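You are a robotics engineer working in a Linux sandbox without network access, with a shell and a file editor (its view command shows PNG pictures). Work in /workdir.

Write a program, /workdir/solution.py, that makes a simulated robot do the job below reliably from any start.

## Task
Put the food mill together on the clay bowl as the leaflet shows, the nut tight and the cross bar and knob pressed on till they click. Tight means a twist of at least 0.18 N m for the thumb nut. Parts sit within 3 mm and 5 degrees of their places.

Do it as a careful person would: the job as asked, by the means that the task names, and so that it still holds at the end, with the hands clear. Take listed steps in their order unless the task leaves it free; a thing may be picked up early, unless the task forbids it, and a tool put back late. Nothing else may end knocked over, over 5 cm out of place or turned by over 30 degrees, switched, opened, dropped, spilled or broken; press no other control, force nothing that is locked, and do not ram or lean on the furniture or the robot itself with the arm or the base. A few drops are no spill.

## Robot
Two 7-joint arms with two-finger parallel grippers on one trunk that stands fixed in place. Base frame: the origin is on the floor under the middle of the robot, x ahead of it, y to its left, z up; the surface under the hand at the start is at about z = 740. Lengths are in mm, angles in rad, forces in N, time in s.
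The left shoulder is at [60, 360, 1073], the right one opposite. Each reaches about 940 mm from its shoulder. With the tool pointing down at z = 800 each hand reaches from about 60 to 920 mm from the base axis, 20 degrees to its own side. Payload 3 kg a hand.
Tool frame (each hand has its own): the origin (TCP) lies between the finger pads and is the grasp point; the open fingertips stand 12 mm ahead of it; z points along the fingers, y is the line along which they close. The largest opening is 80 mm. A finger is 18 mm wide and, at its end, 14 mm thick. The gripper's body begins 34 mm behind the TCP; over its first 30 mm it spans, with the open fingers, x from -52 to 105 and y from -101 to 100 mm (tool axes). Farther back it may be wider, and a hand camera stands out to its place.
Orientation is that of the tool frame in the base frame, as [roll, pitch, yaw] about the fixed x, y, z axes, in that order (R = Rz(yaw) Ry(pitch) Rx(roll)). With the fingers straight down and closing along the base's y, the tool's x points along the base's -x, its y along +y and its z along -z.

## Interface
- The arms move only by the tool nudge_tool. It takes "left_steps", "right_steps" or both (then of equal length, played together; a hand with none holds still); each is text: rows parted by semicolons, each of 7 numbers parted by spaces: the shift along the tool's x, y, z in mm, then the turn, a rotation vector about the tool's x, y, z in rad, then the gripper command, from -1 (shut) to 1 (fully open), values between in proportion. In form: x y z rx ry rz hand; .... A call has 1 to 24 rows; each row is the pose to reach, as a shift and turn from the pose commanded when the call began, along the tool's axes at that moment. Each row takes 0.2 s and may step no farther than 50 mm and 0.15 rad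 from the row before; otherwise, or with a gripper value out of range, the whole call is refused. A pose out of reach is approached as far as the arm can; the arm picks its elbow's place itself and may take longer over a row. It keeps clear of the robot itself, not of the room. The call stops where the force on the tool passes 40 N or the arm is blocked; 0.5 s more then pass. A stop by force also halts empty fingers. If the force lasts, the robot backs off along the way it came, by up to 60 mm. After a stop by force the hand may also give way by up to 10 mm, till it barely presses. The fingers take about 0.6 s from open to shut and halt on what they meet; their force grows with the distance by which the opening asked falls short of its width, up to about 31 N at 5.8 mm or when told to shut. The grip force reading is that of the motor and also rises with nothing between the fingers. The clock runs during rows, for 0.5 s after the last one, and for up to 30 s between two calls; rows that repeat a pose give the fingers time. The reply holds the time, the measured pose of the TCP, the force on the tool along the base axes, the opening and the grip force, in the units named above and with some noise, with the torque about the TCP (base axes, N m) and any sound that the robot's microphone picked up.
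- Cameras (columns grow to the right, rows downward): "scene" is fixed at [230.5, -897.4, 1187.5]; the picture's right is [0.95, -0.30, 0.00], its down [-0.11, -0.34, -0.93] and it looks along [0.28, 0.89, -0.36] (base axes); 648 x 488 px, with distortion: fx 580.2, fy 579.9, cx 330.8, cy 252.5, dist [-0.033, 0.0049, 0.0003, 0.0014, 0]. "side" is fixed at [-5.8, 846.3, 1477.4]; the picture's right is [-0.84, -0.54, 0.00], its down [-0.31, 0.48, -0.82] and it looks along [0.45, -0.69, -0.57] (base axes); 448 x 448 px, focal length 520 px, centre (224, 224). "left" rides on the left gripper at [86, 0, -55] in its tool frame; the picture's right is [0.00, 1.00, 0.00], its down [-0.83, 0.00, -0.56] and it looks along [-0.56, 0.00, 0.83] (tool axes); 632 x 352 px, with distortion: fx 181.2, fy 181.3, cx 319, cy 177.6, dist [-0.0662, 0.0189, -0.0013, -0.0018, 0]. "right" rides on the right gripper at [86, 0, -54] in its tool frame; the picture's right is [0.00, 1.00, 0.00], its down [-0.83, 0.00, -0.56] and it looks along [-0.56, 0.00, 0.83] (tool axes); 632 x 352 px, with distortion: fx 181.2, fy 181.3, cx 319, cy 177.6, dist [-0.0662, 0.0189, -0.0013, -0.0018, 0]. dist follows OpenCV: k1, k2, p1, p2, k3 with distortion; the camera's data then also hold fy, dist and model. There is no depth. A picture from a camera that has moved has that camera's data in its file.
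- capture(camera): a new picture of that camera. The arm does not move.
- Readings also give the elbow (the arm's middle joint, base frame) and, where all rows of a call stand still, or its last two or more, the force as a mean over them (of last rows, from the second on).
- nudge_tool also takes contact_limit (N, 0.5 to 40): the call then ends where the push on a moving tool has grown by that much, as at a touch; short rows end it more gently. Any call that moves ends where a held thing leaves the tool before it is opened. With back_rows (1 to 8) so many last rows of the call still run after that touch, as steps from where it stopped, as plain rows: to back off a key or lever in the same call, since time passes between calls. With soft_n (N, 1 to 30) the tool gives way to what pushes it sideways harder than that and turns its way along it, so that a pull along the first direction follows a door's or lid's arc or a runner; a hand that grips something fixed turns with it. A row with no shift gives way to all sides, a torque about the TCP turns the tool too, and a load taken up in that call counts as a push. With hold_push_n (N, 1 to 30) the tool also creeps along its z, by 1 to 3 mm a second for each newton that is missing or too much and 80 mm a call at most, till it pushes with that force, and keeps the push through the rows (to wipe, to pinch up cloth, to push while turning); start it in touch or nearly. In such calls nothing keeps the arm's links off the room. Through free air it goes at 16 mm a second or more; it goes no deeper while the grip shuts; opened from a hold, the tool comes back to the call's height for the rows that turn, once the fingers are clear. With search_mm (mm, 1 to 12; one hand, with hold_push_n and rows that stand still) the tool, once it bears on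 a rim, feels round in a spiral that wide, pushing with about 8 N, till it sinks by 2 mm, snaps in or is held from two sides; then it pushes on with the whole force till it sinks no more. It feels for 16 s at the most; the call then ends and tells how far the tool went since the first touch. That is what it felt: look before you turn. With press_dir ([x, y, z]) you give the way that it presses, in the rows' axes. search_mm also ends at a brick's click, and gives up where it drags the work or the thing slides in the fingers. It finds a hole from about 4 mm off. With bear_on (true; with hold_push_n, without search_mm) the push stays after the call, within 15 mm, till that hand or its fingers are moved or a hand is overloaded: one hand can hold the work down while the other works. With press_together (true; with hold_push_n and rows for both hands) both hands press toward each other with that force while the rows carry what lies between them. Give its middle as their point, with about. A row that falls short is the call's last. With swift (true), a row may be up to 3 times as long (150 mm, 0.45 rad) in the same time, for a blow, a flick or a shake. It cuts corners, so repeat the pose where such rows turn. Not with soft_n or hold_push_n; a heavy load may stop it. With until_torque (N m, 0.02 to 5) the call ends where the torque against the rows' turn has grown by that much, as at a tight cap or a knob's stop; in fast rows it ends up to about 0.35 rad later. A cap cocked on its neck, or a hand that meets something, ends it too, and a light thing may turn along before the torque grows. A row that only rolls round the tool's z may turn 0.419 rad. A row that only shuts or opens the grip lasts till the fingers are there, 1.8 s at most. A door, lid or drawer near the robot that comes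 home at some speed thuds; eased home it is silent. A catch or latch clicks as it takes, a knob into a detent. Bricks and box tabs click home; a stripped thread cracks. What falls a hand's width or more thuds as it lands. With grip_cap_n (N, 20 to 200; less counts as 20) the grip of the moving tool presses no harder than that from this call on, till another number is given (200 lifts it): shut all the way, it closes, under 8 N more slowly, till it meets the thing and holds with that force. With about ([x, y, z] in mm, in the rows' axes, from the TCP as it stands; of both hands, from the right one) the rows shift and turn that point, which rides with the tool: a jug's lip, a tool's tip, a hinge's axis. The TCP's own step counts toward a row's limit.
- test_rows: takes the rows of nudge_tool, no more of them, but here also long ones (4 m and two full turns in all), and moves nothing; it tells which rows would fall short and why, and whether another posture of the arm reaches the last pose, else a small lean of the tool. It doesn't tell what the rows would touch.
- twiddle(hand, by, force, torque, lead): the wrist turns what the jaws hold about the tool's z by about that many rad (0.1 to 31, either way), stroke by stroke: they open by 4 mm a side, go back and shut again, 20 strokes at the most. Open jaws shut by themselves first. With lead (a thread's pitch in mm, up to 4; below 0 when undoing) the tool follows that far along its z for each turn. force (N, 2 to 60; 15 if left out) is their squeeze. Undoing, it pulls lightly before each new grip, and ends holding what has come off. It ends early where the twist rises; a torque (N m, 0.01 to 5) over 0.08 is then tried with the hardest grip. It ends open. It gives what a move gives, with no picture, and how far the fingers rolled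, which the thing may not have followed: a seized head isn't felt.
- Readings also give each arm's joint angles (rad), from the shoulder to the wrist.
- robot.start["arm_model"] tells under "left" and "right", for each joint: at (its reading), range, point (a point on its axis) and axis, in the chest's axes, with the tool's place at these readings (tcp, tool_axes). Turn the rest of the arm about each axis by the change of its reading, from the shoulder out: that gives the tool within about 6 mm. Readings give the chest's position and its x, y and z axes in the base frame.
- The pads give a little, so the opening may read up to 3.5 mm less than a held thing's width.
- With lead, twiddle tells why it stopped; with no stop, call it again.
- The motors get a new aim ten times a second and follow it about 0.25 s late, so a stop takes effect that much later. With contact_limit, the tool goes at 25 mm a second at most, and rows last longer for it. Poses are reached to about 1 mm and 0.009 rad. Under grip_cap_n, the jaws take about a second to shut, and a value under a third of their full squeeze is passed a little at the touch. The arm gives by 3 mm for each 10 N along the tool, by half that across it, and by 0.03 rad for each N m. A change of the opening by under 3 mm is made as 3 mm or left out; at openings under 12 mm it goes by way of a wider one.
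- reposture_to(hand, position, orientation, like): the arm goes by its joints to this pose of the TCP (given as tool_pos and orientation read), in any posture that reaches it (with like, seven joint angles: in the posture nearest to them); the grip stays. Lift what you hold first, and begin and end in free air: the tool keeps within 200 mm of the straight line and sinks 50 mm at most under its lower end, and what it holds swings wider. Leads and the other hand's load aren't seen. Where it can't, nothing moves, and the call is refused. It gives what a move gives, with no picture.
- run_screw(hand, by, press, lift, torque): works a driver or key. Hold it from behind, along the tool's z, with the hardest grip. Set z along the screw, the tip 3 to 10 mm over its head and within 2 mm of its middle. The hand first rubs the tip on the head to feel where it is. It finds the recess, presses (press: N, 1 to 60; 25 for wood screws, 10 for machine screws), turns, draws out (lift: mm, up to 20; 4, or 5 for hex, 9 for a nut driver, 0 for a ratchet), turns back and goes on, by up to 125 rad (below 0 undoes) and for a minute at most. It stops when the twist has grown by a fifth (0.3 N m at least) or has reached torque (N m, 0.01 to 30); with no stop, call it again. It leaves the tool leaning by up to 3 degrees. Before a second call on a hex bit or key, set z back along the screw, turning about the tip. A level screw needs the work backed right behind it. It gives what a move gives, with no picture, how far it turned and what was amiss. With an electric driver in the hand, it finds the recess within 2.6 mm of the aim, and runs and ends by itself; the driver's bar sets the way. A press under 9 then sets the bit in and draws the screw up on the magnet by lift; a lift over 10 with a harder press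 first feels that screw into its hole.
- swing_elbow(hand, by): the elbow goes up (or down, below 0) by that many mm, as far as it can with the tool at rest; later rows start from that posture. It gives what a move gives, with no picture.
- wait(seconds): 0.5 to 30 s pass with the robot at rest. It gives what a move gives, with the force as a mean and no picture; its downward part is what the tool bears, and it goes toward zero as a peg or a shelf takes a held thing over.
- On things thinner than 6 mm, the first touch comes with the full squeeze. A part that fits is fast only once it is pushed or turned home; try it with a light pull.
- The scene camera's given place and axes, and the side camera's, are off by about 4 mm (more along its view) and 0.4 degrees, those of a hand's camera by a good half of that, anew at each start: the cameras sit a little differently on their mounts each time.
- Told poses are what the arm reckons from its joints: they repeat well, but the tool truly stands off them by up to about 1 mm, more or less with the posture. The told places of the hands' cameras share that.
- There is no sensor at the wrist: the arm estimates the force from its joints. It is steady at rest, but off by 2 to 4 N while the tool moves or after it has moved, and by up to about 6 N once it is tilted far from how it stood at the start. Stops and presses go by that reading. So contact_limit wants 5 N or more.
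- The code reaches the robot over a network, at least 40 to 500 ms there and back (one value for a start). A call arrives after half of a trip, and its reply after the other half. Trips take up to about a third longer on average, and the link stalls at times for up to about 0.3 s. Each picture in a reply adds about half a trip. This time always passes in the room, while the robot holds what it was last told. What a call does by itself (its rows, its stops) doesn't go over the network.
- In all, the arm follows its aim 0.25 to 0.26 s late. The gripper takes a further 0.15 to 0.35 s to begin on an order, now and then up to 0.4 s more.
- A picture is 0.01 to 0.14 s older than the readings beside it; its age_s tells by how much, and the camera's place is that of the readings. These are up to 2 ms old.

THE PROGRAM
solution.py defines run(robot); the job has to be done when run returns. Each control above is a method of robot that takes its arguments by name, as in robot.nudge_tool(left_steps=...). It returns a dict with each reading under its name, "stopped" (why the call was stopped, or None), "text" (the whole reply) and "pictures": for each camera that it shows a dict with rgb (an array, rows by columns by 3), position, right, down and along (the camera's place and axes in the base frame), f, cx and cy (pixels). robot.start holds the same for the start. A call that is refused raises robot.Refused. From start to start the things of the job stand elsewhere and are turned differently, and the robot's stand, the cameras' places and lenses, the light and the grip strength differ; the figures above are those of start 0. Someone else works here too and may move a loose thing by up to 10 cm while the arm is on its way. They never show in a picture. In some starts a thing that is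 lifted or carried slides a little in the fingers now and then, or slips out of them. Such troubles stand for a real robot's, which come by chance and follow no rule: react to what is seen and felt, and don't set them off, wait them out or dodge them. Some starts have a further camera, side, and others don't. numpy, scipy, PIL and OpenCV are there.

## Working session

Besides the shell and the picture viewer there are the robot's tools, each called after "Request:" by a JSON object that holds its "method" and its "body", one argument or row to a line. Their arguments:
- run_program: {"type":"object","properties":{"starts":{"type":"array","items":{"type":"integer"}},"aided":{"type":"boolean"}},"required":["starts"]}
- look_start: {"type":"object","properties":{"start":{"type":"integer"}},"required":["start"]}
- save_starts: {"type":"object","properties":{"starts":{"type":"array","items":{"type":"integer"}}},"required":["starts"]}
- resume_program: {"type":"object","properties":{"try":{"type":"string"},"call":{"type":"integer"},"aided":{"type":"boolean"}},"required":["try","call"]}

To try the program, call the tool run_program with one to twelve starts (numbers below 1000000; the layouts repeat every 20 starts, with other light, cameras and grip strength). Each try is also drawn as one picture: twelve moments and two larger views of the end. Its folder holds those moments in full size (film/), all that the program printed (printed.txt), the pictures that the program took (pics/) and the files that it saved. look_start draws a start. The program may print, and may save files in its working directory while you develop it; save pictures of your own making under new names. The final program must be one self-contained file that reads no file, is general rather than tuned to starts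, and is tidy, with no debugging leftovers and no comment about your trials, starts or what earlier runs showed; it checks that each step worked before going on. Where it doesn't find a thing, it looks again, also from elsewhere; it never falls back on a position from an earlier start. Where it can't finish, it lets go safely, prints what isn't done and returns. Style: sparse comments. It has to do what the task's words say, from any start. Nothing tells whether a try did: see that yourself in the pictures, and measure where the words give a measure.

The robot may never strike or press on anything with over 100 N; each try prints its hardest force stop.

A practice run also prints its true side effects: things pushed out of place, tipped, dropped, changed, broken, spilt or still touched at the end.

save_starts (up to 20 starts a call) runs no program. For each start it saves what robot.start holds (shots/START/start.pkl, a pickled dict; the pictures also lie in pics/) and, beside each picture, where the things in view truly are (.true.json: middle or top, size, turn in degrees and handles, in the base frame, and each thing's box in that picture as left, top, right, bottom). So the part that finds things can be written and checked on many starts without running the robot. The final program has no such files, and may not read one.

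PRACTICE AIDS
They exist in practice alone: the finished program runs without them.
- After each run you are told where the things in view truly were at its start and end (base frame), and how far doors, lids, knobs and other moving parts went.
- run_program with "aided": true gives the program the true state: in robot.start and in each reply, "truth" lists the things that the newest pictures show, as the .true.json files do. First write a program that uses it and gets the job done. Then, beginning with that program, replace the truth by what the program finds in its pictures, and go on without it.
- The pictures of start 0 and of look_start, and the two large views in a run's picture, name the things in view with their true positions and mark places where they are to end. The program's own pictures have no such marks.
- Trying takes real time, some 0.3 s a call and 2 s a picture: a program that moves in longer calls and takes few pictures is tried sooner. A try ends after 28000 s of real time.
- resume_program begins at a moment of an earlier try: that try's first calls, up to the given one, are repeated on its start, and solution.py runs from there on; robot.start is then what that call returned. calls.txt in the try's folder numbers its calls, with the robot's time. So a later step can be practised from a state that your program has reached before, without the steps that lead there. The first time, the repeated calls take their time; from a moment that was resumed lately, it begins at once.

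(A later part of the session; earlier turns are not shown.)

```bash
cd /workdir && for r in runs/0[23][0-9]_start*; do [ -f $r/log.txt ] && grep -h -B3 ' SLIP ' $r/log.txt | grep -v TROUBLE | cut -c1-330 | sed "s|^|$(basename $r) |"; done | tail -70
```

```text
026_start4 --
026_start4       .  530.8 #292 l n2 (726.4 -76.8 755.3 y14.9 t-11.1,-3.1) err 0.7 0.004 gap 23.6 F[-2.4, -1.0, -0.8] {'grip_cap_n': 200} 
026_start4       .  532.6 #293 l n5 (726.4 -76.3 781.7 y14.9 t-11.1,-3.1) err 0.9 0.004 gap 23.6 F[-1.1, 0.6, -2.4]  
026_start4       .  534.9 #294 l n18 (724.5 -50.5 866.7 y10.4 t-11.4,-2.0) err 217.1 0.677 gap 0.0 F[-1.6, -1.1, -1.1]  ['stopped in row 6 (left hand): the held thing left the tool; the commanded pose is now the measured one']
026_start4  534.9 #294 SLIP nut (724.5 -50.5 866.7 y10.4 t-11.4,-2.0)  TRUE(727.0 -76.0 740 y-8 t0)
030_start1       .  154.2 #67 r n5 (328.6 330.1 784.0 y-0.0 t0.4,0.0) err 0.7 0.003 gap 11.2 F[0.5, -2.1, -1.0]  
030_start1       .  155.9 #68 r n19 (328.3 330.4 839.5 y-0.0 t0.5,0.0) err 134.0 1.000 gap 0.0 F[0.7, -0.5, 1.2]  ['stopped in row 3 (right hand): the held thing left the tool; the commanded pose is now the measured one']
030_start1  155.9 #68 SLIP sieve (328.1 330.4 821.6 y-0.0 t0.5,0.0)  TRUE(330.0 330.0 740 y-91 t0)
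030_start1 --
030_start1       .  235.6 #119 l n5 (551.0 -15.3 828.5 y-118.2 t0.1,0.1) err 0.7 0.004 gap 12.0 F[0.2, 0.2, -1.6]  
030_start1       .  237.4 #120 l n16 (550.2 -3.5 906.9 y-118.1 t0.0,0.1) err 217.5 0.048 gap 0.0 F[1.1, 1.3, -0.7]  ['stopped in row 5 (left hand): the held thing left the tool; the commanded pose is now the measured one']
030_start1  237.4 #120 SLIP paddle (550.3 -3.4 843.4 y106.9 t0.0,0.1)  TRUE(551.0 -16.0 740 y107 t0)
030_start1 --
030_start1       .  378.4 #208 l n2 (414.6 -84.4 763.4 y-97.1 t-0.3,0.3) err 0.2 0.006 gap 23.6 F[0.2, -0.3, 2.1] {'grip_cap_n': 200} 
030_start1       .  379.7 #209 l n5 (414.2 -84.6 783.3 y-97.2 t-0.3,0.3) err 5.3 0.006 gap 0.0 F[1.9, 0.0, -0.2]  ['stopped in row 5 (left hand): the held thing left the tool; the commanded pose is now the measured one']
030_start1  379.7 #209 SLIP bar (414.3 -84.5 775.0 y82.8 t-0.3,0.3)  TRUE(415.0 -85.0 755 y-97 t0)
030_start24       .   87.9 #35 l n5 (718.9 401.6 822.1 y-42.3 t-15.3,-16.8) err 0.8 0.004 gap 2.9 F[-0.4, -1.3, -1.6]  
030_start24       .   89.9 #36 l n17 (707.5 353.8 901.5 y-47.8 t-17.0,-15.2) err 220.2 0.473 gap 0.0 F[0.0, 1.0, -1.1]  ['stopped in row 7 (left hand): the held thing left the tool; the commanded pose is now the measured one']
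030_start24   89.9 #36 SLIP hopper (765.7 406.2 845.0 y-77.9 t-0.3,-0.0)  TRUE(771.4 459.1 740 y-72 t0)
030_start24 --
030_start24       .  432.8 #243 r n2 (634.8 -312.4 755.9 y-8.6 t-11.0,1.3) err 0.7 0.005 gap 16.8 F[-0.5, 0.0, 1.4] {'grip_cap_n': 200} 
030_start24       .  434.2 #244 r n5 (634.8 -312.4 775.4 y-8.8 t-11.0,1.3) err 5.0 0.004 gap 0.0 F[-1.6, -0.5, -0.9]  ['stopped in row 5 (right hand): the held thing left the tool; the commanded pose is now the measured one']
030_start24  434.2 #244 SLIP crank (660.3 -316.2 760.1 y171.3 t0.2,-0.5)  TRUE(661.3 -316.3 740 y171 t0)
030_start26       .  948.0 #574 r n5 (676.7 -434.4 793.3 y0.0 t0.2,-0.1) err 0.6 0.003 gap 30.3 F[-1.7, -0.1, -1.3]  
030_start26       .  951.2 #575 r n12 (689.1 -238.1 800.6 y-24.6 t-0.1,0.1) err 35.1 0.061 gap 0.0 F[-0.7, 0.2, -0.8]  ['heard: thud', 'stopped in row 11 (right hand): the held thing left the tool; the commanded pose is now the measured one']
030_start26  951.2 #575 SLIP knob (688.8 -238.0 771.9 y-24.6 t-0.1,0.1)  TRUE(677.0 -433.0 740 y36 t0)
031_start26       .  100.2 #37 l n5 (679.6 237.1 822.6 y-151.1 t10.7,-19.8) err 0.3 0.004 gap 3.7 F[0.0, -0.4, -3.0]  
031_start26       .  102.0 #38 l n14 (682.2 223.6 896.2 y-144.4 t13.1,-18.6) err 76.7 0.679 gap 0.0 F[1.4, 2.4, 0.6]  ['stopped in row 5 (left hand): the held thing left the tool; the commanded pose is now the measured one']
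031_start26  102.0 #38 SLIP hopper (637.3 287.7 839.8 y-144.5 t-0.0,-0.3)  TRUE(641.6 304.8 740 y-151 t0)
031_start26 --
031_start26       .  556.4 #314 r n5 (795.7 -389.7 778.8 y-0.2 t-0.5,-0.3) err 0.4 0.005 gap 23.8 F[-2.3, -0.1, -1.2]  
031_start26       .  558.0 #315 r n14 (788.3 -341.2 801.1 y-3.4 t-0.2,-0.1) err 198.0 0.230 gap 0.0 F[-1.5, -1.8, 0.7]  ['stopped in row 4 (right hand): the held thing left the tool; the commanded pose is now the measured one']
031_start26  558.0 #315 SLIP nut (789.0 -341.2 787.8 y-3.4 t-0.2,-0.1)  TRUE(797.0 -389.0 740 y-118 t0)
032_start42       .  230.0 #90 r n2 (342.4 299.2 758.0 y-0.4 t0.7,0.3) err 0.5 0.010 gap 11.2 F[0.0, 0.0, 0.9] {'grip_cap_n': 200} 
032_start42       .  231.6 #91 r n5 (342.6 299.2 783.0 y-0.4 t0.8,0.3) err 0.4 0.011 gap 0.0 F[2.2, 0.9, -1.8]  ['stopped in row 5 (right hand): the held thing left the tool; the commanded pose is now the measured one']
032_start42  231.6 #91 SLIP sieve (342.9 299.1 765.9 y-0.4 t0.8,0.3)  TRUE(342.0 299.0 740 y175 t0)
032_start46       .  367.4 #172 r n5 (684.9 -311.5 787.5 y29.9 t0.0,0.3) err 0.5 0.004 gap 20.4 F[2.1, 0.5, -3.0]  
032_start46       .  371.6 #173 r n16 (698.5 -159.9 833.4 y77.0 t0.1,-0.1) err 27.0 0.098 gap 0.0 F[1.8, 0.3, -1.1]  ['stopped in row 15 (right hand): the held thing left the tool; the commanded pose is now the measured one']
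032_start46  371.6 #173 SLIP spring (698.4 -160.0 811.1 y47.0 t0.1,-0.1)  TRUE(683.0 -313.0 740 y-28 t0)
032_start46 --
032_start46       .  515.5 #264 r n2 (697.0 -140.0 757.7 y-22.5 t23.1,-9.3) err 0.9 0.002 gap 16.8 F[0.9, -0.7, -0.7] {'grip_cap_n': 200} 
032_start46       .  517.2 #265 r n5 (697.3 -140.1 782.7 y-22.5 t23.1,-9.3) err 0.6 0.002 gap 0.0 F[0.3, 0.3, -1.5]  ['stopped in row 5 (right hand): the held thing left the tool; the commanded pose is now the measured one']
032_start46  517.2 #265 SLIP crank (655.6 -122.9 766.6 y-22.5 t0.1,0.3)  TRUE(656.0 -122.8 740 y-23 t0)
032_start46 --
032_start46       .  652.8 #338 r n5 (795.9 -388.1 779.9 y0.0 t-0.4,0.0) err 0.2 0.004 gap 23.7 F[0.6, -2.3, -1.9]  
032_start46       .  655.7 #339 r n15 (786.7 -271.2 804.1 y27.6 t-0.1,0.4) err 105.4 0.412 gap 0.0 F[1.5, -1.8, -1.9]  ['stopped in row 8 (right hand): the held thing left the tool; the commanded pose is now the measured one']
032_start46  655.7 #339 SLIP nut (786.7 -271.3 790.2 y27.6 t-0.1,0.4)  TRUE(797.0 -389.0 740 y-118 t0)
038_start52       .  172.6 #77 l n5 (455.4 314.4 783.2 y-74.9 t0.3,-0.2) err 0.3 0.003 gap 10.9 F[1.1, -0.6, -3.0]  
038_start52       .  174.1 #78 l n12 (454.5 314.8 843.9 y-74.9 t0.3,-0.2) err 100.6 0.554 gap 0.0 F[0.0, -0.7, -1.3]  ['stopped in row 4 (left hand): the held thing left the tool; the commanded pose is now the measured one']
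038_start52  174.1 #78 SLIP sieve (454.5 314.3 826.3 y0.1 t0.3,-0.2)  TRUE(455.0 314.0 740 y-82 t0)
038_start52 --
038_start52       .  416.4 #217 r n2 (478.2 -119.4 768.2 y88.7 t-0.3,-0.4) err 0.5 0.008 gap 23.5 F[-1.0, -2.0, 0.4] {'grip_cap_n': 200} 
038_start52       .  417.7 #218 r n5 (478.4 -119.2 788.0 y88.7 t-0.3,-0.3) err 5.4 0.006 gap 0.0 F[-1.0, 0.2, -0.5]  ['stopped in row 5 (right hand): the held thing left the tool; the commanded pose is now the measured one']
038_start52  417.7 #218 SLIP bar (478.5 -119.1 775.3 y88.7 t-0.3,-0.3)  TRUE(478.0 -118.0 755 y-91 t0)
038_start54       .  170.6 #68 r n5 (378.6 179.6 783.1 y-29.7 t0.0,0.4) err 0.5 0.005 gap 11.3 F[0.4, 0.1, -0.4]  
038_start54       .  172.2 #69 r n12 (378.1 179.8 849.1 y-29.6 t0.0,0.4) err 117.7 0.494 gap 0.0 F[-0.1, 0.2, 0.9]  ['stopped in row 4 (right hand): the held thing left the tool; the commanded pose is now the measured one']
038_start54  172.2 #69 SLIP sieve (378.1 179.7 831.4 y0.4 t0.0,0.4)  TRUE(379.0 180.0 740 y112 t0)
038_start58       .  303.5 #169 l n5 (441.7 -85.5 793.5 y-60.0 t-0.1,0.3) err 0.8 0.005 gap 20.0 F[2.0, -1.1, -1.1]  
038_start58       .  304.8 #170 l n12 (456.2 -49.5 812.7 y-67.3 t-0.0,0.2) err 151.7 0.490 gap 0.0 F[2.2, -1.6, -2.3]  ['stopped in row 3 (left hand): the held thing left the tool; the commanded pose is now the measured one']
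038_start58  304.8 #170 SLIP spring (456.1 -49.5 790.5 y-7.3 t-0.0,0.2)  TRUE(442.0 -85.0 747 y164 t0)
038_start58 --
038_start58       .  347.1 #199 l n2 (386.1 -192.1 755.5 y-8.1 t-20.5,3.0) err 0.6 0.003 gap 19.5 F[0.8, 0.0, 1.9] {'grip_cap_n': 200} 
038_start58       .  348.7 #200 l n5 (385.4 -192.2 780.2 y-8.1 t-20.5,3.0) err 0.3 0.003 gap 0.0 F[1.6, 0.7, -1.2]  ['stopped in row 5 (left hand): the held thing left the tool; the commanded pose is now the measured one']
038_start58  348.7 #200 SLIP spring (411.0 -195.9 774.5 y-98.1 t-56.7,8.1)  TRUE(397.0 -194.0 737 y82 t90)
039_start54       .  313.4 #142 r n5 (369.9 -154.3 793.5 y60.1 t-0.1,0.0) err 0.5 0.002 gap 20.4 F[0.2, -1.3, 0.7]  
039_start54       .  317.1 #143 r n17 (454.4 -50.9 933.0 y20.2 t0.1,-0.0) err 19.6 0.099 gap 0.0 F[-0.4, -0.4, 0.1]  ['stopped in row 14 (right hand): the held thing left the tool; the commanded pose is now the measured one']
039_start54  317.1 #143 SLIP spring (454.1 -51.0 910.7 y-39.8 t0.1,-0.0)  TRUE(370.0 -154.0 747 y-176 t0)
039_start64       .  392.6 #193 l n5 (546.5 -106.2 793.4 y-83.7 t0.0,0.0) err 0.6 0.003 gap 23.7 F[0.4, 0.0, -0.3]  
039_start64       .  394.4 #194 l n22 (572.0 -65.2 803.7 y-87.0 t-0.2,0.1) err 294.0 0.296 gap 0.0 F[-0.3, -1.0, 1.0]  ['stopped in row 4 (left hand): the held thing left the tool; the commanded pose is now the measured one']
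039_start64  394.4 #194 SLIP bar (572.1 -65.9 791.4 y93.0 t-0.2,0.1)  TRUE(546.0 -108.0 755 y-84 t0)
```

```bash
cd /workdir && wc -l src/*.py && cat src/g_screw.py
```

```text
   96 src/a_geom.py
  122 src/b_shape.py
  169 src/c_parts.py
  284 src/d_vision.py
  192 src/e_arm.py
  166 src/f_plan.py
  200 src/g_scene.py
   85 src/g_screw.py
  578 src/h_job.py
 1892 total


# ---------------------------------------------------------------- screwing the nut on

STROKE, BACK_ROLL = 0.73, 0.35
SNUG, CLAMPING, TIGHT = 0.15, 0.22, 0.28


class Screwing:
    """The holder has the crank's pin between its fingers, and the turner works the nut stroke by stroke."""

    def __init__(self, holder, turner, wrench, outward):
        self.holder, self.turner, self.wrench, self.outward = holder, turner, wrench, outward
        self.strokes, self.unloaded = 0, 0.0

    def bearing(self):
        """The twist on the nut shows in the force of the pin on the holder."""
        return self.holder.reading("force") @ np.cross(self.outward, UP) * CRANK_PIN / 1000

    def swing(self, angle):
        self.turner.roll_to(self.wrench.raised(-min(0.2 * self.strokes, 1.5)).moved(spin=angle * UP))

    def take(self, angle, squeeze=200):
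        self.strokes += 1
        if self.strokes > 65:
            raise Trouble("the nut does not get tight")
        self.swing(angle)
        self.unloaded = self.bearing()
        self.turner.jaws(SHUT, grip_cap_n=squeeze)
        if self.turner.gap < 20:
            raise Trouble("the nut is not on its stud")

    def turn(self, steps, enough):
        """Turns the nut on by a stroke, or till it resists enough. Tells the greatest twist."""
        twists = []
        for _ in range(steps):
            stopped = self.turner.roll(2 * STROKE / steps, until_torque=0.6)
            twists.append(self.bearing() - self.unloaded)
            if stopped or twists[-1] > enough:
                break
        note("stroke", self.strokes, twists, self.holder.gap)  # dev
        return max(twists)

    def push(self, way):
        for arm, sign in ((self.turner, 1), (self.holder, -1)):
            arm.nudge([arm.aim.moved(sign * way * self.outward)])

    def run_down(self):
        twist = 0
        while twist < SNUG:
            self.take(STROKE, squeeze=20)
            twist = self.turn(2, SNUG)
            self.turner.jaws(33)

    def square_crank(self):
        """The nut has dragged the shaft to the end of its play in the crank, so it is eased and run down anew.

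        A roll back takes the shaft to the other end. From there a push toward the pin wedges it in the middle.
        """
        for _ in range(2):
            self.take(-STROKE)
            self.turner.roll(-2 * STROKE, until_torque=0.6)
            self.turner.jaws(33)
        self.holder.jaws(SHUT, grip_cap_n=20)
        twist = 0
        while twist < CLAMPING:
            self.take(STROKE - BACK_ROLL)
            self.turner.roll(-BACK_ROLL)
            self.push(4)
            twist = self.turn(6, CLAMPING)
            self.push(-4)
            self.turner.jaws(33)
        self.holder.jaws(13)

    def pull_tight(self):
        """The nut counts as tight once it has resisted several strokes running: one bite may ease off again.

        The mill creeps under the load, and a swing of the barely open fingers round the nut brings it back.
        """
        twists = [0.0]
        while min(twists[-3:]) < TIGHT and min(twists[-5:]) < CLAMPING:
            self.swing(-STROKE)
            self.take(STROKE)
            twists.append(self.turn(8, TIGHT))
            self.turner.jaws(28)
```

```bash
cd /workdir && cat src/h_job.py | head -420
```

```text
# ---------------------------------------------------------------- the job

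Option = collections.namedtuple("Option", "cost arm tool grip goal")
SURVEY = ((380, 110, 0), (680, 130, 0), (760, 430, 0), (600, 470, -1.2))
SECOND_SURVEY = ((450, 0, 0.6), (620, 20, -0.6), (700, 290, 0.6), (420, 330, -0.7))
TAPS = [r * level(2 * math.pi * k / count) for r, count in ((0, 1), (1.2, 6), (0, 1), (2.3, 8)) for k in range(count)]


class Job:
    def __init__(self, robot):
        readings = dict(robot.start)
        self.arms = [Arm(robot, name, readings) for name in ("left", "right")]
        self.scene = Scene()
        self.tried, self.regrips, self.centred = [], collections.Counter(), False

    # ---- getting about

    def fits_through(self, arm, tool, cloud, margin):
        gaps = list(clearance(arm, tool, arm.gap, cloud))
        if arm.load:
            bulk, pose = arm.load.kind.bulk, tool @ arm.held
            gaps += [box_gap(pose.inv(cloud), bulk.min(0), bulk.max(0)), pose(bulk)[:, 2].min() - TABLE]
        return min(gaps) > margin

    def obstacles(self, arm, near=None):
        return self.scene.cloud(near, [arm.load.kind] if arm.load else [])

    def travel(self, arm, goal, pause=0):
        """Goes over whatever lies between, and carries no higher than it has to."""
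        start, cloud, pace = arm.aim, self.obstacles(arm), 24.0 if arm.load else 40.0
        far = norm((goal.p - start.p)[:2]) > 110 or start.apart(goal)[1] > 0.5
        floor = min(start.p[2], goal.p[2])
        if far and arm.load:
            hang = start.p[2] - (start @ arm.held)(arm.load.kind.bulk)[:, 2].min()
            floor = max(floor, self.scene.loose_top(arm.load.kind) + 12 + hang)
        elif far:
            floor = max(floor, TABLE + 125 if LEAFLET in self.scene.poses else 1075)
        path, needs = [start] + arm.swing(start, goal.at_height(start.p[2]), pace), []
        for pose in path:
            near = cloud[np.linalg.norm(cloud[:, :2] - pose.p[:2], axis=1) < 420]
            z = max(floor, near[:, 2].max(initial=0) + 120)
            while z > floor and self.fits_through(arm, pose.at_height(max(z - 12, floor)), near, 20 if far else 9):
                z = max(z - 12, floor)
            needs.append(min(z, 1120))
        needs[0], needs[-1] = max(needs[0], start.p[2] * (not far)), max(needs[-1], goal.p[2])
        heights = [min(max(needs[:k + 2]), max(needs[max(k - 1, 0):])) for k in range(len(path))]
        stations = [start] + [pose.at_height(z) for pose, z in zip(path, heights)] + [goal]
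        arm.follow([pose for a, b in zip(stations, stations[1:]) if max(a.apart(b)) > 1e-3
                    for pose in straight(a, b, pace + 1)] + [goal] * pause or [goal])

    def park(self, arm):
        if not arm.parked:
            self.travel(arm, arm.rest)

    def make_way(self, arm):
        for other in self.arms:
            if other is not arm:
                self.park(other)

    def look_from(self, arm, tool, offsets):
        """Views from beside and above the tool pose, each drawn in and raised as far as it takes."""
        self.make_way(arm)
        views, cloud = [], self.obstacles(arm, tool.p)
        for aside, above in offsets:
            pose = tool.moved(aside * unit(tool.R[:, 1] * (1, 1, 0)) + above * UP)
            for _ in range(20):
                if arm.skeleton(pose)[2] < 0 and norm((pose.p - arm.shoulder)[:2]) > 500:
                    pose = pose.moved(8 * unit((arm.shoulder - pose.p) * (1, 1, 0)))
            while pose.p[2] < 1100 and not self.fits_through(arm, pose, cloud, 12):
                pose = pose.raised(10)
            with contextlib.suppress(OutOfReach):
                self.travel(arm, pose, pause=2)
            views.append(arm.look())
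        return views

    def survey(self, stations=SURVEY):
        views = []
        for arm in self.arms:
            self.make_way(arm)
            arm.opening, shots = WIDE, []
            for x, y, yaw in stations:
                with contextlib.suppress(OutOfReach):
                    self.travel(arm, hand_pose((x, y * arm.side, 1075), yaw * arm.side, -0.17), pause=2)
                shots.append(arm.shot())
            self.park(arm)
            shots.append(arm.shot())
            if arm.mount is MOUNT:
                arm.calibrate(shots)
            views += [arm.view(*shot) for shot in shots]
        self.scene.survey(views)

    def require(self, *kinds):
        for stations in (SURVEY, SECOND_SURVEY, None):
            missing = [kind.name for kind in kinds if kind not in self.scene.poses]
            if not missing:
                return
            if stations is None:
                raise Trouble(f"the {missing[0]} was not found")
            self.survey(stations)

    # ---- planning

    def takings(self, part, start, poses=None):
        """Ways to grip the part where it lies, the easiest first."""
        kind, options = part.kind, []
        cloud = self.scene.cloud(start.p, poses={**(poses or {}), kind: start})
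        grips = [grip for grip in part.grips if grip.takes == kind.posture(start)]
        for arm, pose, grip in itertools.product(self.arms, twins(kind, start), grips):
            tool = pose @ grip.pose
            cost = grip.bother + strain(arm, tool, grip.opening, cloud)
            if cost < math.inf:
                cost += 1.5 * sum(np.all(np.less(tool.apart(other), (30, 0.4))) for other in self.tried)
                options.append(Option(cost, arm, tool, grip, None))
        return sorted(options, key=first)

    def placings(self, part, takings, goals, poses=None):
        """Those of the takings that can bring the part to one of the goals, the easiest first."""
        if not goals:
            return takings
        takings = [taking for taking in takings if taking.grip.leaves == part.kind.posture(goals[0])
                   and (taking.grip.final or on_table(goals[0]))]
        cloud, costs, options = self.scene.cloud(goals[0].p, [part.kind], poses), {}, []

        def rated(arm, grip, goal):
            tool = (part.release(grip, goal) @ grip.pose).raised(3)
            key = (arm.name, grip.opening, *np.round([*tool.p, *30 * tool.R.ravel()]))
            if key not in costs:
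                costs[key] = strain(arm, tool, grip.opening, cloud)
            return costs[key], goal

        for taking in takings:
            cost, goal = min((rated(taking.arm, taking.grip, goal) for goal in goals), key=first)
            if cost < math.inf:
                options.append(taking._replace(cost=taking.cost + cost, goal=goal))
        return sorted(options, key=first)

    def free_places(self, kind, posture, near):
        """For a few spots of bare table, the poses in which the thing has room there. Handy spots come first."""
        scene, hull = self.scene, cv2.convexHull(np.float32(self.scene.table))
        cloud = np.vstack([scene.cloud(without=[kind])] + [seat(HOPPER.bulk) for seat in scene.seats(PARTS[HOPPER])])[::3]
        tree, rest = KDTree(cloud[:, :2]), kind.rests[posture]
        outline, rated, chosen = rest(kind.bulk[::3]), [], []
        for spot in itertools.product(range(300, 900, 35), range(-560, 561, 35)):
            room = (np.linalg.norm(cloud[:, :2] - spot, axis=1) - 0.7 * np.minimum(cloud[:, 2] - TABLE, 100)).min()
            reach = max(norm(arm.shoulder[:2] - spot) for arm in self.arms)
            if room > 25 and cv2.pointPolygonTest(hull, spot, True) > 70:
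                rated.append((max(reach - 700, 0) - min(room, 110) + 0.1 * norm(near[:2] - spot), spot))
        for _, spot in sorted(rated):
            if len(chosen) < 6 and all(math.dist(spot, other) > 100 for other in chosen):
                spins = [upright((*spot, 0), yaw) for yaw in round_yaws()]
                places = [spin @ rest for spin in spins if tree.query(spin(outline)[:, :2])[0].min() > 20]
                if places:
                    chosen.append(spot)
                    yield places

    def first_in_reach(self, part, options):
        for option in sorted(options, key=first)[:60:3]:
            _, arm, tool, grip, goal = option
            self.make_way(arm)
            end = tool if goal is None else part.release(grip, goal) @ grip.pose
            if arm.reaches(tool.raised(110), tool, tool.raised(110), end.raised(80), end):
                return option
        return None

    def relays(self, part, takings, posture):
        """Ways to put the part on the table in that posture, at places from which there is a way on."""
        kind, relays = part.kind, []
        for places in self.free_places(kind, posture, self.scene.poses[kind].p):
            for goals in [places] if kind.turns == ROUND and posture == STANDING else [[place] for place in places[::2]]:
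                if there := self.placings(part, takings, goals)[:6]:
                    stood = [upright((*there[0].goal.p[:2], TABLE), yaw) for yaw in round_yaws()]
                    onward = self.placings(part, self.takings(part, there[0].goal),
                                           self.scene.seats(part) if posture == STANDING else stood)
                    relays += [option._replace(cost=option.cost + best.cost) for option in there for best in onward[:1]]
            if len(relays) > 10:
                break
        note("relays", kind, posture, [(round(o[0], 1), o[1].name) for o in sorted(relays, key=first)[:2]])  # dev
        return relays

    def plan(self, part):
        """A way straight to the part's seat, else to a better place or posture on the table."""
        takings, seats = self.takings(part, self.scene.poses[part.kind]), self.scene.seats(part)
        direct = self.placings(part, takings, seats) if seats else []
        note("options", part.kind, len(takings), [(round(o[0], 1), o[1].name) for o in direct[:2]])  # dev
        choice = self.first_in_reach(part, [option for option in direct if option.cost < 8])
        for posture in sorted({taking.grip.leaves for taking in takings}):
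            choice = choice or self.first_in_reach(part, direct + self.relays(part, takings, posture))
        if not choice:
            raise Trouble(f"there is no way to take the {part.kind.name}")
        return choice

    def teams(self, shaft, towards, cloud):
        """The arms that could hold the crank and turn the nut, the easiest pair first."""
        fork, wrench = holding_poses(shaft, towards)
        teams = []
        for holder, turner in itertools.permutations(self.arms):
            cost = strain(holder, fork, 30, cloud) + strain(holder, backed(fork, 50), 30, cloud)
            cost += max(strain(turner, wrench.moved(spin=k * STROKE * UP), 36, cloud) for k in (-1, 1))
            cost += abs(wrap(heading(holder.shoulder - shaft) - towards)) ** 2
            cost += 4 * max(0, math.cos(heading(turner.shoulder - shaft) - towards))
            if cost < math.inf:
                teams.append((cost, holder, turner))
        return sorted(teams, key=first)

    def choose_hopper_yaw(self):
        """The crank has to point at an arm that can hold it, and the handle must not bar the way to the parts."""
        scene, rated = self.scene, []
        seat, takings = (scene.poses[BOWL] @ PARTS[HOPPER].seat).p, self.takings(PARTS[HOPPER], scene.poses[HOPPER])
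        for yaw in round_yaws():
            mill = {HOPPER: upright(seat, yaw)}
            teams = self.teams(seat + 6 * UP, yaw, scene.cloud(seat, [k for k in PARTS if k is not HOPPER], mill))
            if not teams:
                continue
            cost, bulk = teams[0][0], mill[HOPPER](HOPPER.bulk[::4])
            for kind in (k for k in PARTS if k is not HOPPER and k in scene.poses):
                points = scene.poses[kind](kind.bulk[::4])
                apart = np.linalg.norm(points[:, None, :2] - bulk[:, :2], axis=2).min()
                if apart < 130:
                    taking = self.takings(PARTS[kind], scene.poses[kind], mill)
                    cost += min(taking[0].cost if taking else 20, 20) - 1.5 + 30 * (apart < 8)
            placing = self.placings(PARTS[HOPPER], takings, list(mill.values()))
            rated.append((cost + min(placing[0].cost if placing else 8, 8), yaw, teams[0][1]))
        note("yaws", [(round(c, 1), round(math.degrees(y))) for c, y, _ in sorted(rated, key=first)[:4]])  # dev
        for _, yaw, holder in sorted(rated, key=first):
            fork = holding_poses(seat + 6 * UP, yaw)[0]
            if holder.reaches(backed(fork, 50).raised(60), backed(fork, 50), fork):
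                return yaw
        raise Trouble("no arm could hold the crank")

    def barred_part(self):
        """A part that a hand can take now, but hardly when its turn comes and the mill stands in the way."""
        scene = self.scene
        mill = {BOWL: upright(scene.poses[BOWL].p, scene.hopper_yaw)}
        for kind, part in PARTS.items():
            start = scene.poses.get(kind)
            if start:
                now, later = (np.mean(([o.cost for o in self.takings(part, start, poses)] + [20] * 5)[:5])
                              for poses in ({}, mill))
                if later > max(now + 2, 7):
                    return part
            mill[kind] = mill[part.base] @ part.seat
        return None

    # ---- taking and placing

    def approach(self, part):
        """Brings a hand over the part, and tells how to take it from where it lies now."""
        kind, scene = part.kind, self.scene
        for _ in range(5):
            self.require(BOWL, kind)
            option = self.plan(part)
            arm, expected = option.arm, scene.poses[kind]
            arm.opening = option.grip.opening
            self.tried.append(option.tool)
            if not any(scene.spot(kind, self.look_from(arm, option.tool, offsets))
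                       for offsets in (((-35, 85), (35, 85), (0, 45)), ((40, 170), (-40, 150)))):
                del scene.poses[kind]
                continue
            seen = alike(kind, scene.poses[kind], expected)
            tool = seen @ expected.inv @ option.tool
            shift, angle = seen.apart(expected)
            if shift < 15 and angle < 0.25 and strain(arm, tool, arm.opening, scene.cloud(tool.p)) < math.inf:
                return option._replace(tool=tool)
        raise Trouble(f"the {kind.name} is not where a hand can take it")

    def grasp(self, kind, arm, tool, grip, squeeze=200):
        arm.settle(backed(tool, 30))
        note("grasp", kind, tool)  # dev
        if arm.feel(tool, tool.R[:, 2], 3.5, 7) > 3:
            raise Trouble(f"something is in the way to the {kind.name}")
        arm.grip, arm.held = grip, Pose(arm.pose.inv(tool.p) * (1, 0, 1)) @ grip.pose.inv
        arm.jaws(SHUT, grip_cap_n=squeeze)
        if not max(grip.width - 4, 1.5) < arm.gap < grip.width + 3:
            raise Trouble(f"the fingers missed the {kind.name}")

    def check_load(self, arm, views):
        """Measures how the part sits in the fingers, and tells whether it sits well."""
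        if arm.load.kind is SPRING:
            return True
        support, held = measure_hold(arm.load.kind, arm.held, views)
        if support > 0.33:
            arm.held = held
        return support > 0.33 and held.apart(arm.grip.pose.inv)[1] < 0.13

    def let_go(self, arm, pose):
        self.scene.poses[arm.load.kind] = pose
        arm.jaws(arm.grip.opening)
        arm.move(backed(arm.aim, 45), 12)

    def set_down(self, arm, goal):
        pose = arm.load.release(arm.grip, goal)
        self.check_load(arm, self.look_from(arm, pose @ arm.held.inv, ((0, 35),)))
        tool = pose @ arm.held.inv
        arm.move(tool.raised(16), 10)
        arm.feel(tool.raised(-4), -UP, 1.8, 6)
        self.let_go(arm, goal)

    def line_up(self, arm, goal):
        """Measures the held part and its seat, and brings the one over the other."""
        part, kind, scene = arm.load, arm.load.kind, self.scene
        top = scene.cloud(without=set(THINGS) - {BOWL, *scene.mill})[:, 2].max()
        hover, side = max(part.lead, top - goal.p[2]) + 18, np.sign(arm.held.p[1])
        asides = (0, 65 * side, 130 * side) if kind is HOPPER else (-32, 32, 0)
        views = self.look_from(arm, goal @ arm.held.inv, [(aside, hover + 8 * (aside != 0)) for aside in asides])
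        if not self.check_load(arm, views) and self.regrips[kind] < 2:
            self.regrips[kind] += 1
            raise Trouble(f"the {kind.name} has shifted in the fingers")
        views = [view.without((view.tool @ arm.held)(kind.bulk)) for view in views]
        if kind is not HOPPER:
            scene.spot_mill(views)
        elif not scene.spot(BOWL, views):
            raise Trouble("the bowl is not where it was")
        if PADDLE in scene.mill:
            scene.refine(CRANK if kind is KNOB else PADDLE, views)
        seat = scene.seat_like(part, goal)
        tool = seat @ arm.held.inv
        note("seat", kind, seat, tool)  # dev
        self.travel(arm, tool.raised(hover))
        arm.settle(tool.raised(max(part.lead, arm.grip.drop) + 4), 12)
        return seat

    def lower(self, arm, seat):
        """Lowers the part, tapping round where it is blocked. Tells whether it has gone in."""
        part, tool = arm.load, seat @ arm.held.inv
        end = arm.grip.drop or -1.5
        for count, tap in enumerate(TAPS[:part.taps]):
            aim = tool.moved(tap, 0.013 * (0, 1, -1)[count % 3] * UP)
            if count:
                arm.follow([arm.aim.raised(3), aim.at_height(arm.aim.p[2] + 3)])
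            short = end + arm.feel(aim.raised(end), -UP, 1.8, 9 if part.clicks else 6)
            note("down", part.kind, tap, short)  # dev
            if short < max(part.leeway, end + 4):
                return True
        arm.move(arm.aim.at_height(tool.p[2] + part.lead + 18), 5)
        return False

    def press_home(self, arm):
        limits = [14, 18, 22, 26, 30]
        while "snap" not in arm.heard and "click" not in arm.heard:
            if not limits:
                raise Trouble(f"the {arm.load.kind.name} did not click")
            limit = limits.pop(0)
            arm.feel(arm.aim.raised(-6 - 0.35 * limit), -UP, 1.2, limit)
            note("press", limit, arm.heard, arm.pose)  # dev
        self.scene.fast.add(arm.load.kind)

    def insert(self, arm, goal):
        part, arm.heard = arm.load, ""
        for _ in range(2):
            seat = self.line_up(arm, goal)
            if self.lower(arm, seat):
                break
        else:
            raise Trouble(f"the {part.kind.name} does not go on")
        if part.clicks:
            self.press_home(arm)
        self.let_go(arm, seat)

    def bring(self, part):
        """Takes the part to its seat, or to a better place on the table."""
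        _, arm, tool, grip, goal = self.approach(part)
        self.grasp(part.kind, arm, tool, grip)
        arm.load = part
        arm.move(arm.aim.raised(25), 6)
        if on_table(goal):
            self.set_down(arm, goal)
        else:
            self.insert(arm, goal)

    def nearest_arm(self, point):
        return min(self.arms, key=lambda arm: (arm.parked, norm(arm.shoulder - point)))

    def confirm(self, part):
        """Looks whether the part sits in its place. If it doesn't, it counts as a loose thing again."""
        scene, kind = self.scene, part.kind
        middle = scene.poses[kind](kind.middle)
        arm = self.nearest_arm(middle)
        for offsets in (((35, 85), (-35, 85)), ((75, 75), (-75, 75), (0, 55))):
            sits = scene.inspect(part, self.look_from(arm, Pose(middle, arm.aim.R), offsets))
            if sits:
                break
        if kind in scene.fast and sits is False:
            raise Trouble(f"the {kind.name} is fast but sits askew")
        scene.mill = [other for other in scene.mill if other is not kind]
        if kind in scene.fast or (sits and not part.clicks):
            scene.mill = [*(scene.mill or [BOWL]), kind]
        elif sits is None:
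            del scene.poses[kind]
        return kind in scene.mill

    def mount(self, part):
        scene, kind = self.scene, part.kind
        for _ in range(7):
            if not (kind in scene.poses and scene.over_bowl(scene.poses[kind]) and self.confirm(part)):
                self.bring(part)
            elif kind is NUT and kind not in scene.fast:
                self.tighten()
            else:
                return
        raise Trouble(f"the {kind.name} does not stay in its place")

    # ---- the nut

    def fork_crank(self, shaft, towards):
        """One hand takes the crank's pin between its fingers and swings it over the bar. Tells both hands' roles."""
        fork, _ = holding_poses(shaft, self.scene.poses[CRANK].yaw)
        for _, holder, turner in self.teams(shaft, towards, self.scene.cloud(shaft)):
            self.make_way(holder)
            if holder.reaches(backed(fork, 50).raised(60), backed(fork, 50), fork):
                break
        else:
            raise Trouble("no arm can hold the crank")
        holder.opening = 30
        self.travel(holder, backed(fork, 50))
        holder.settle(backed(fork, 30))
        if holder.feel(fork, fork.R[:, 2], 4, 8) > 4:
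            raise Trouble("something is in the way to the crank's pin")
        holder.jaws(13)
```

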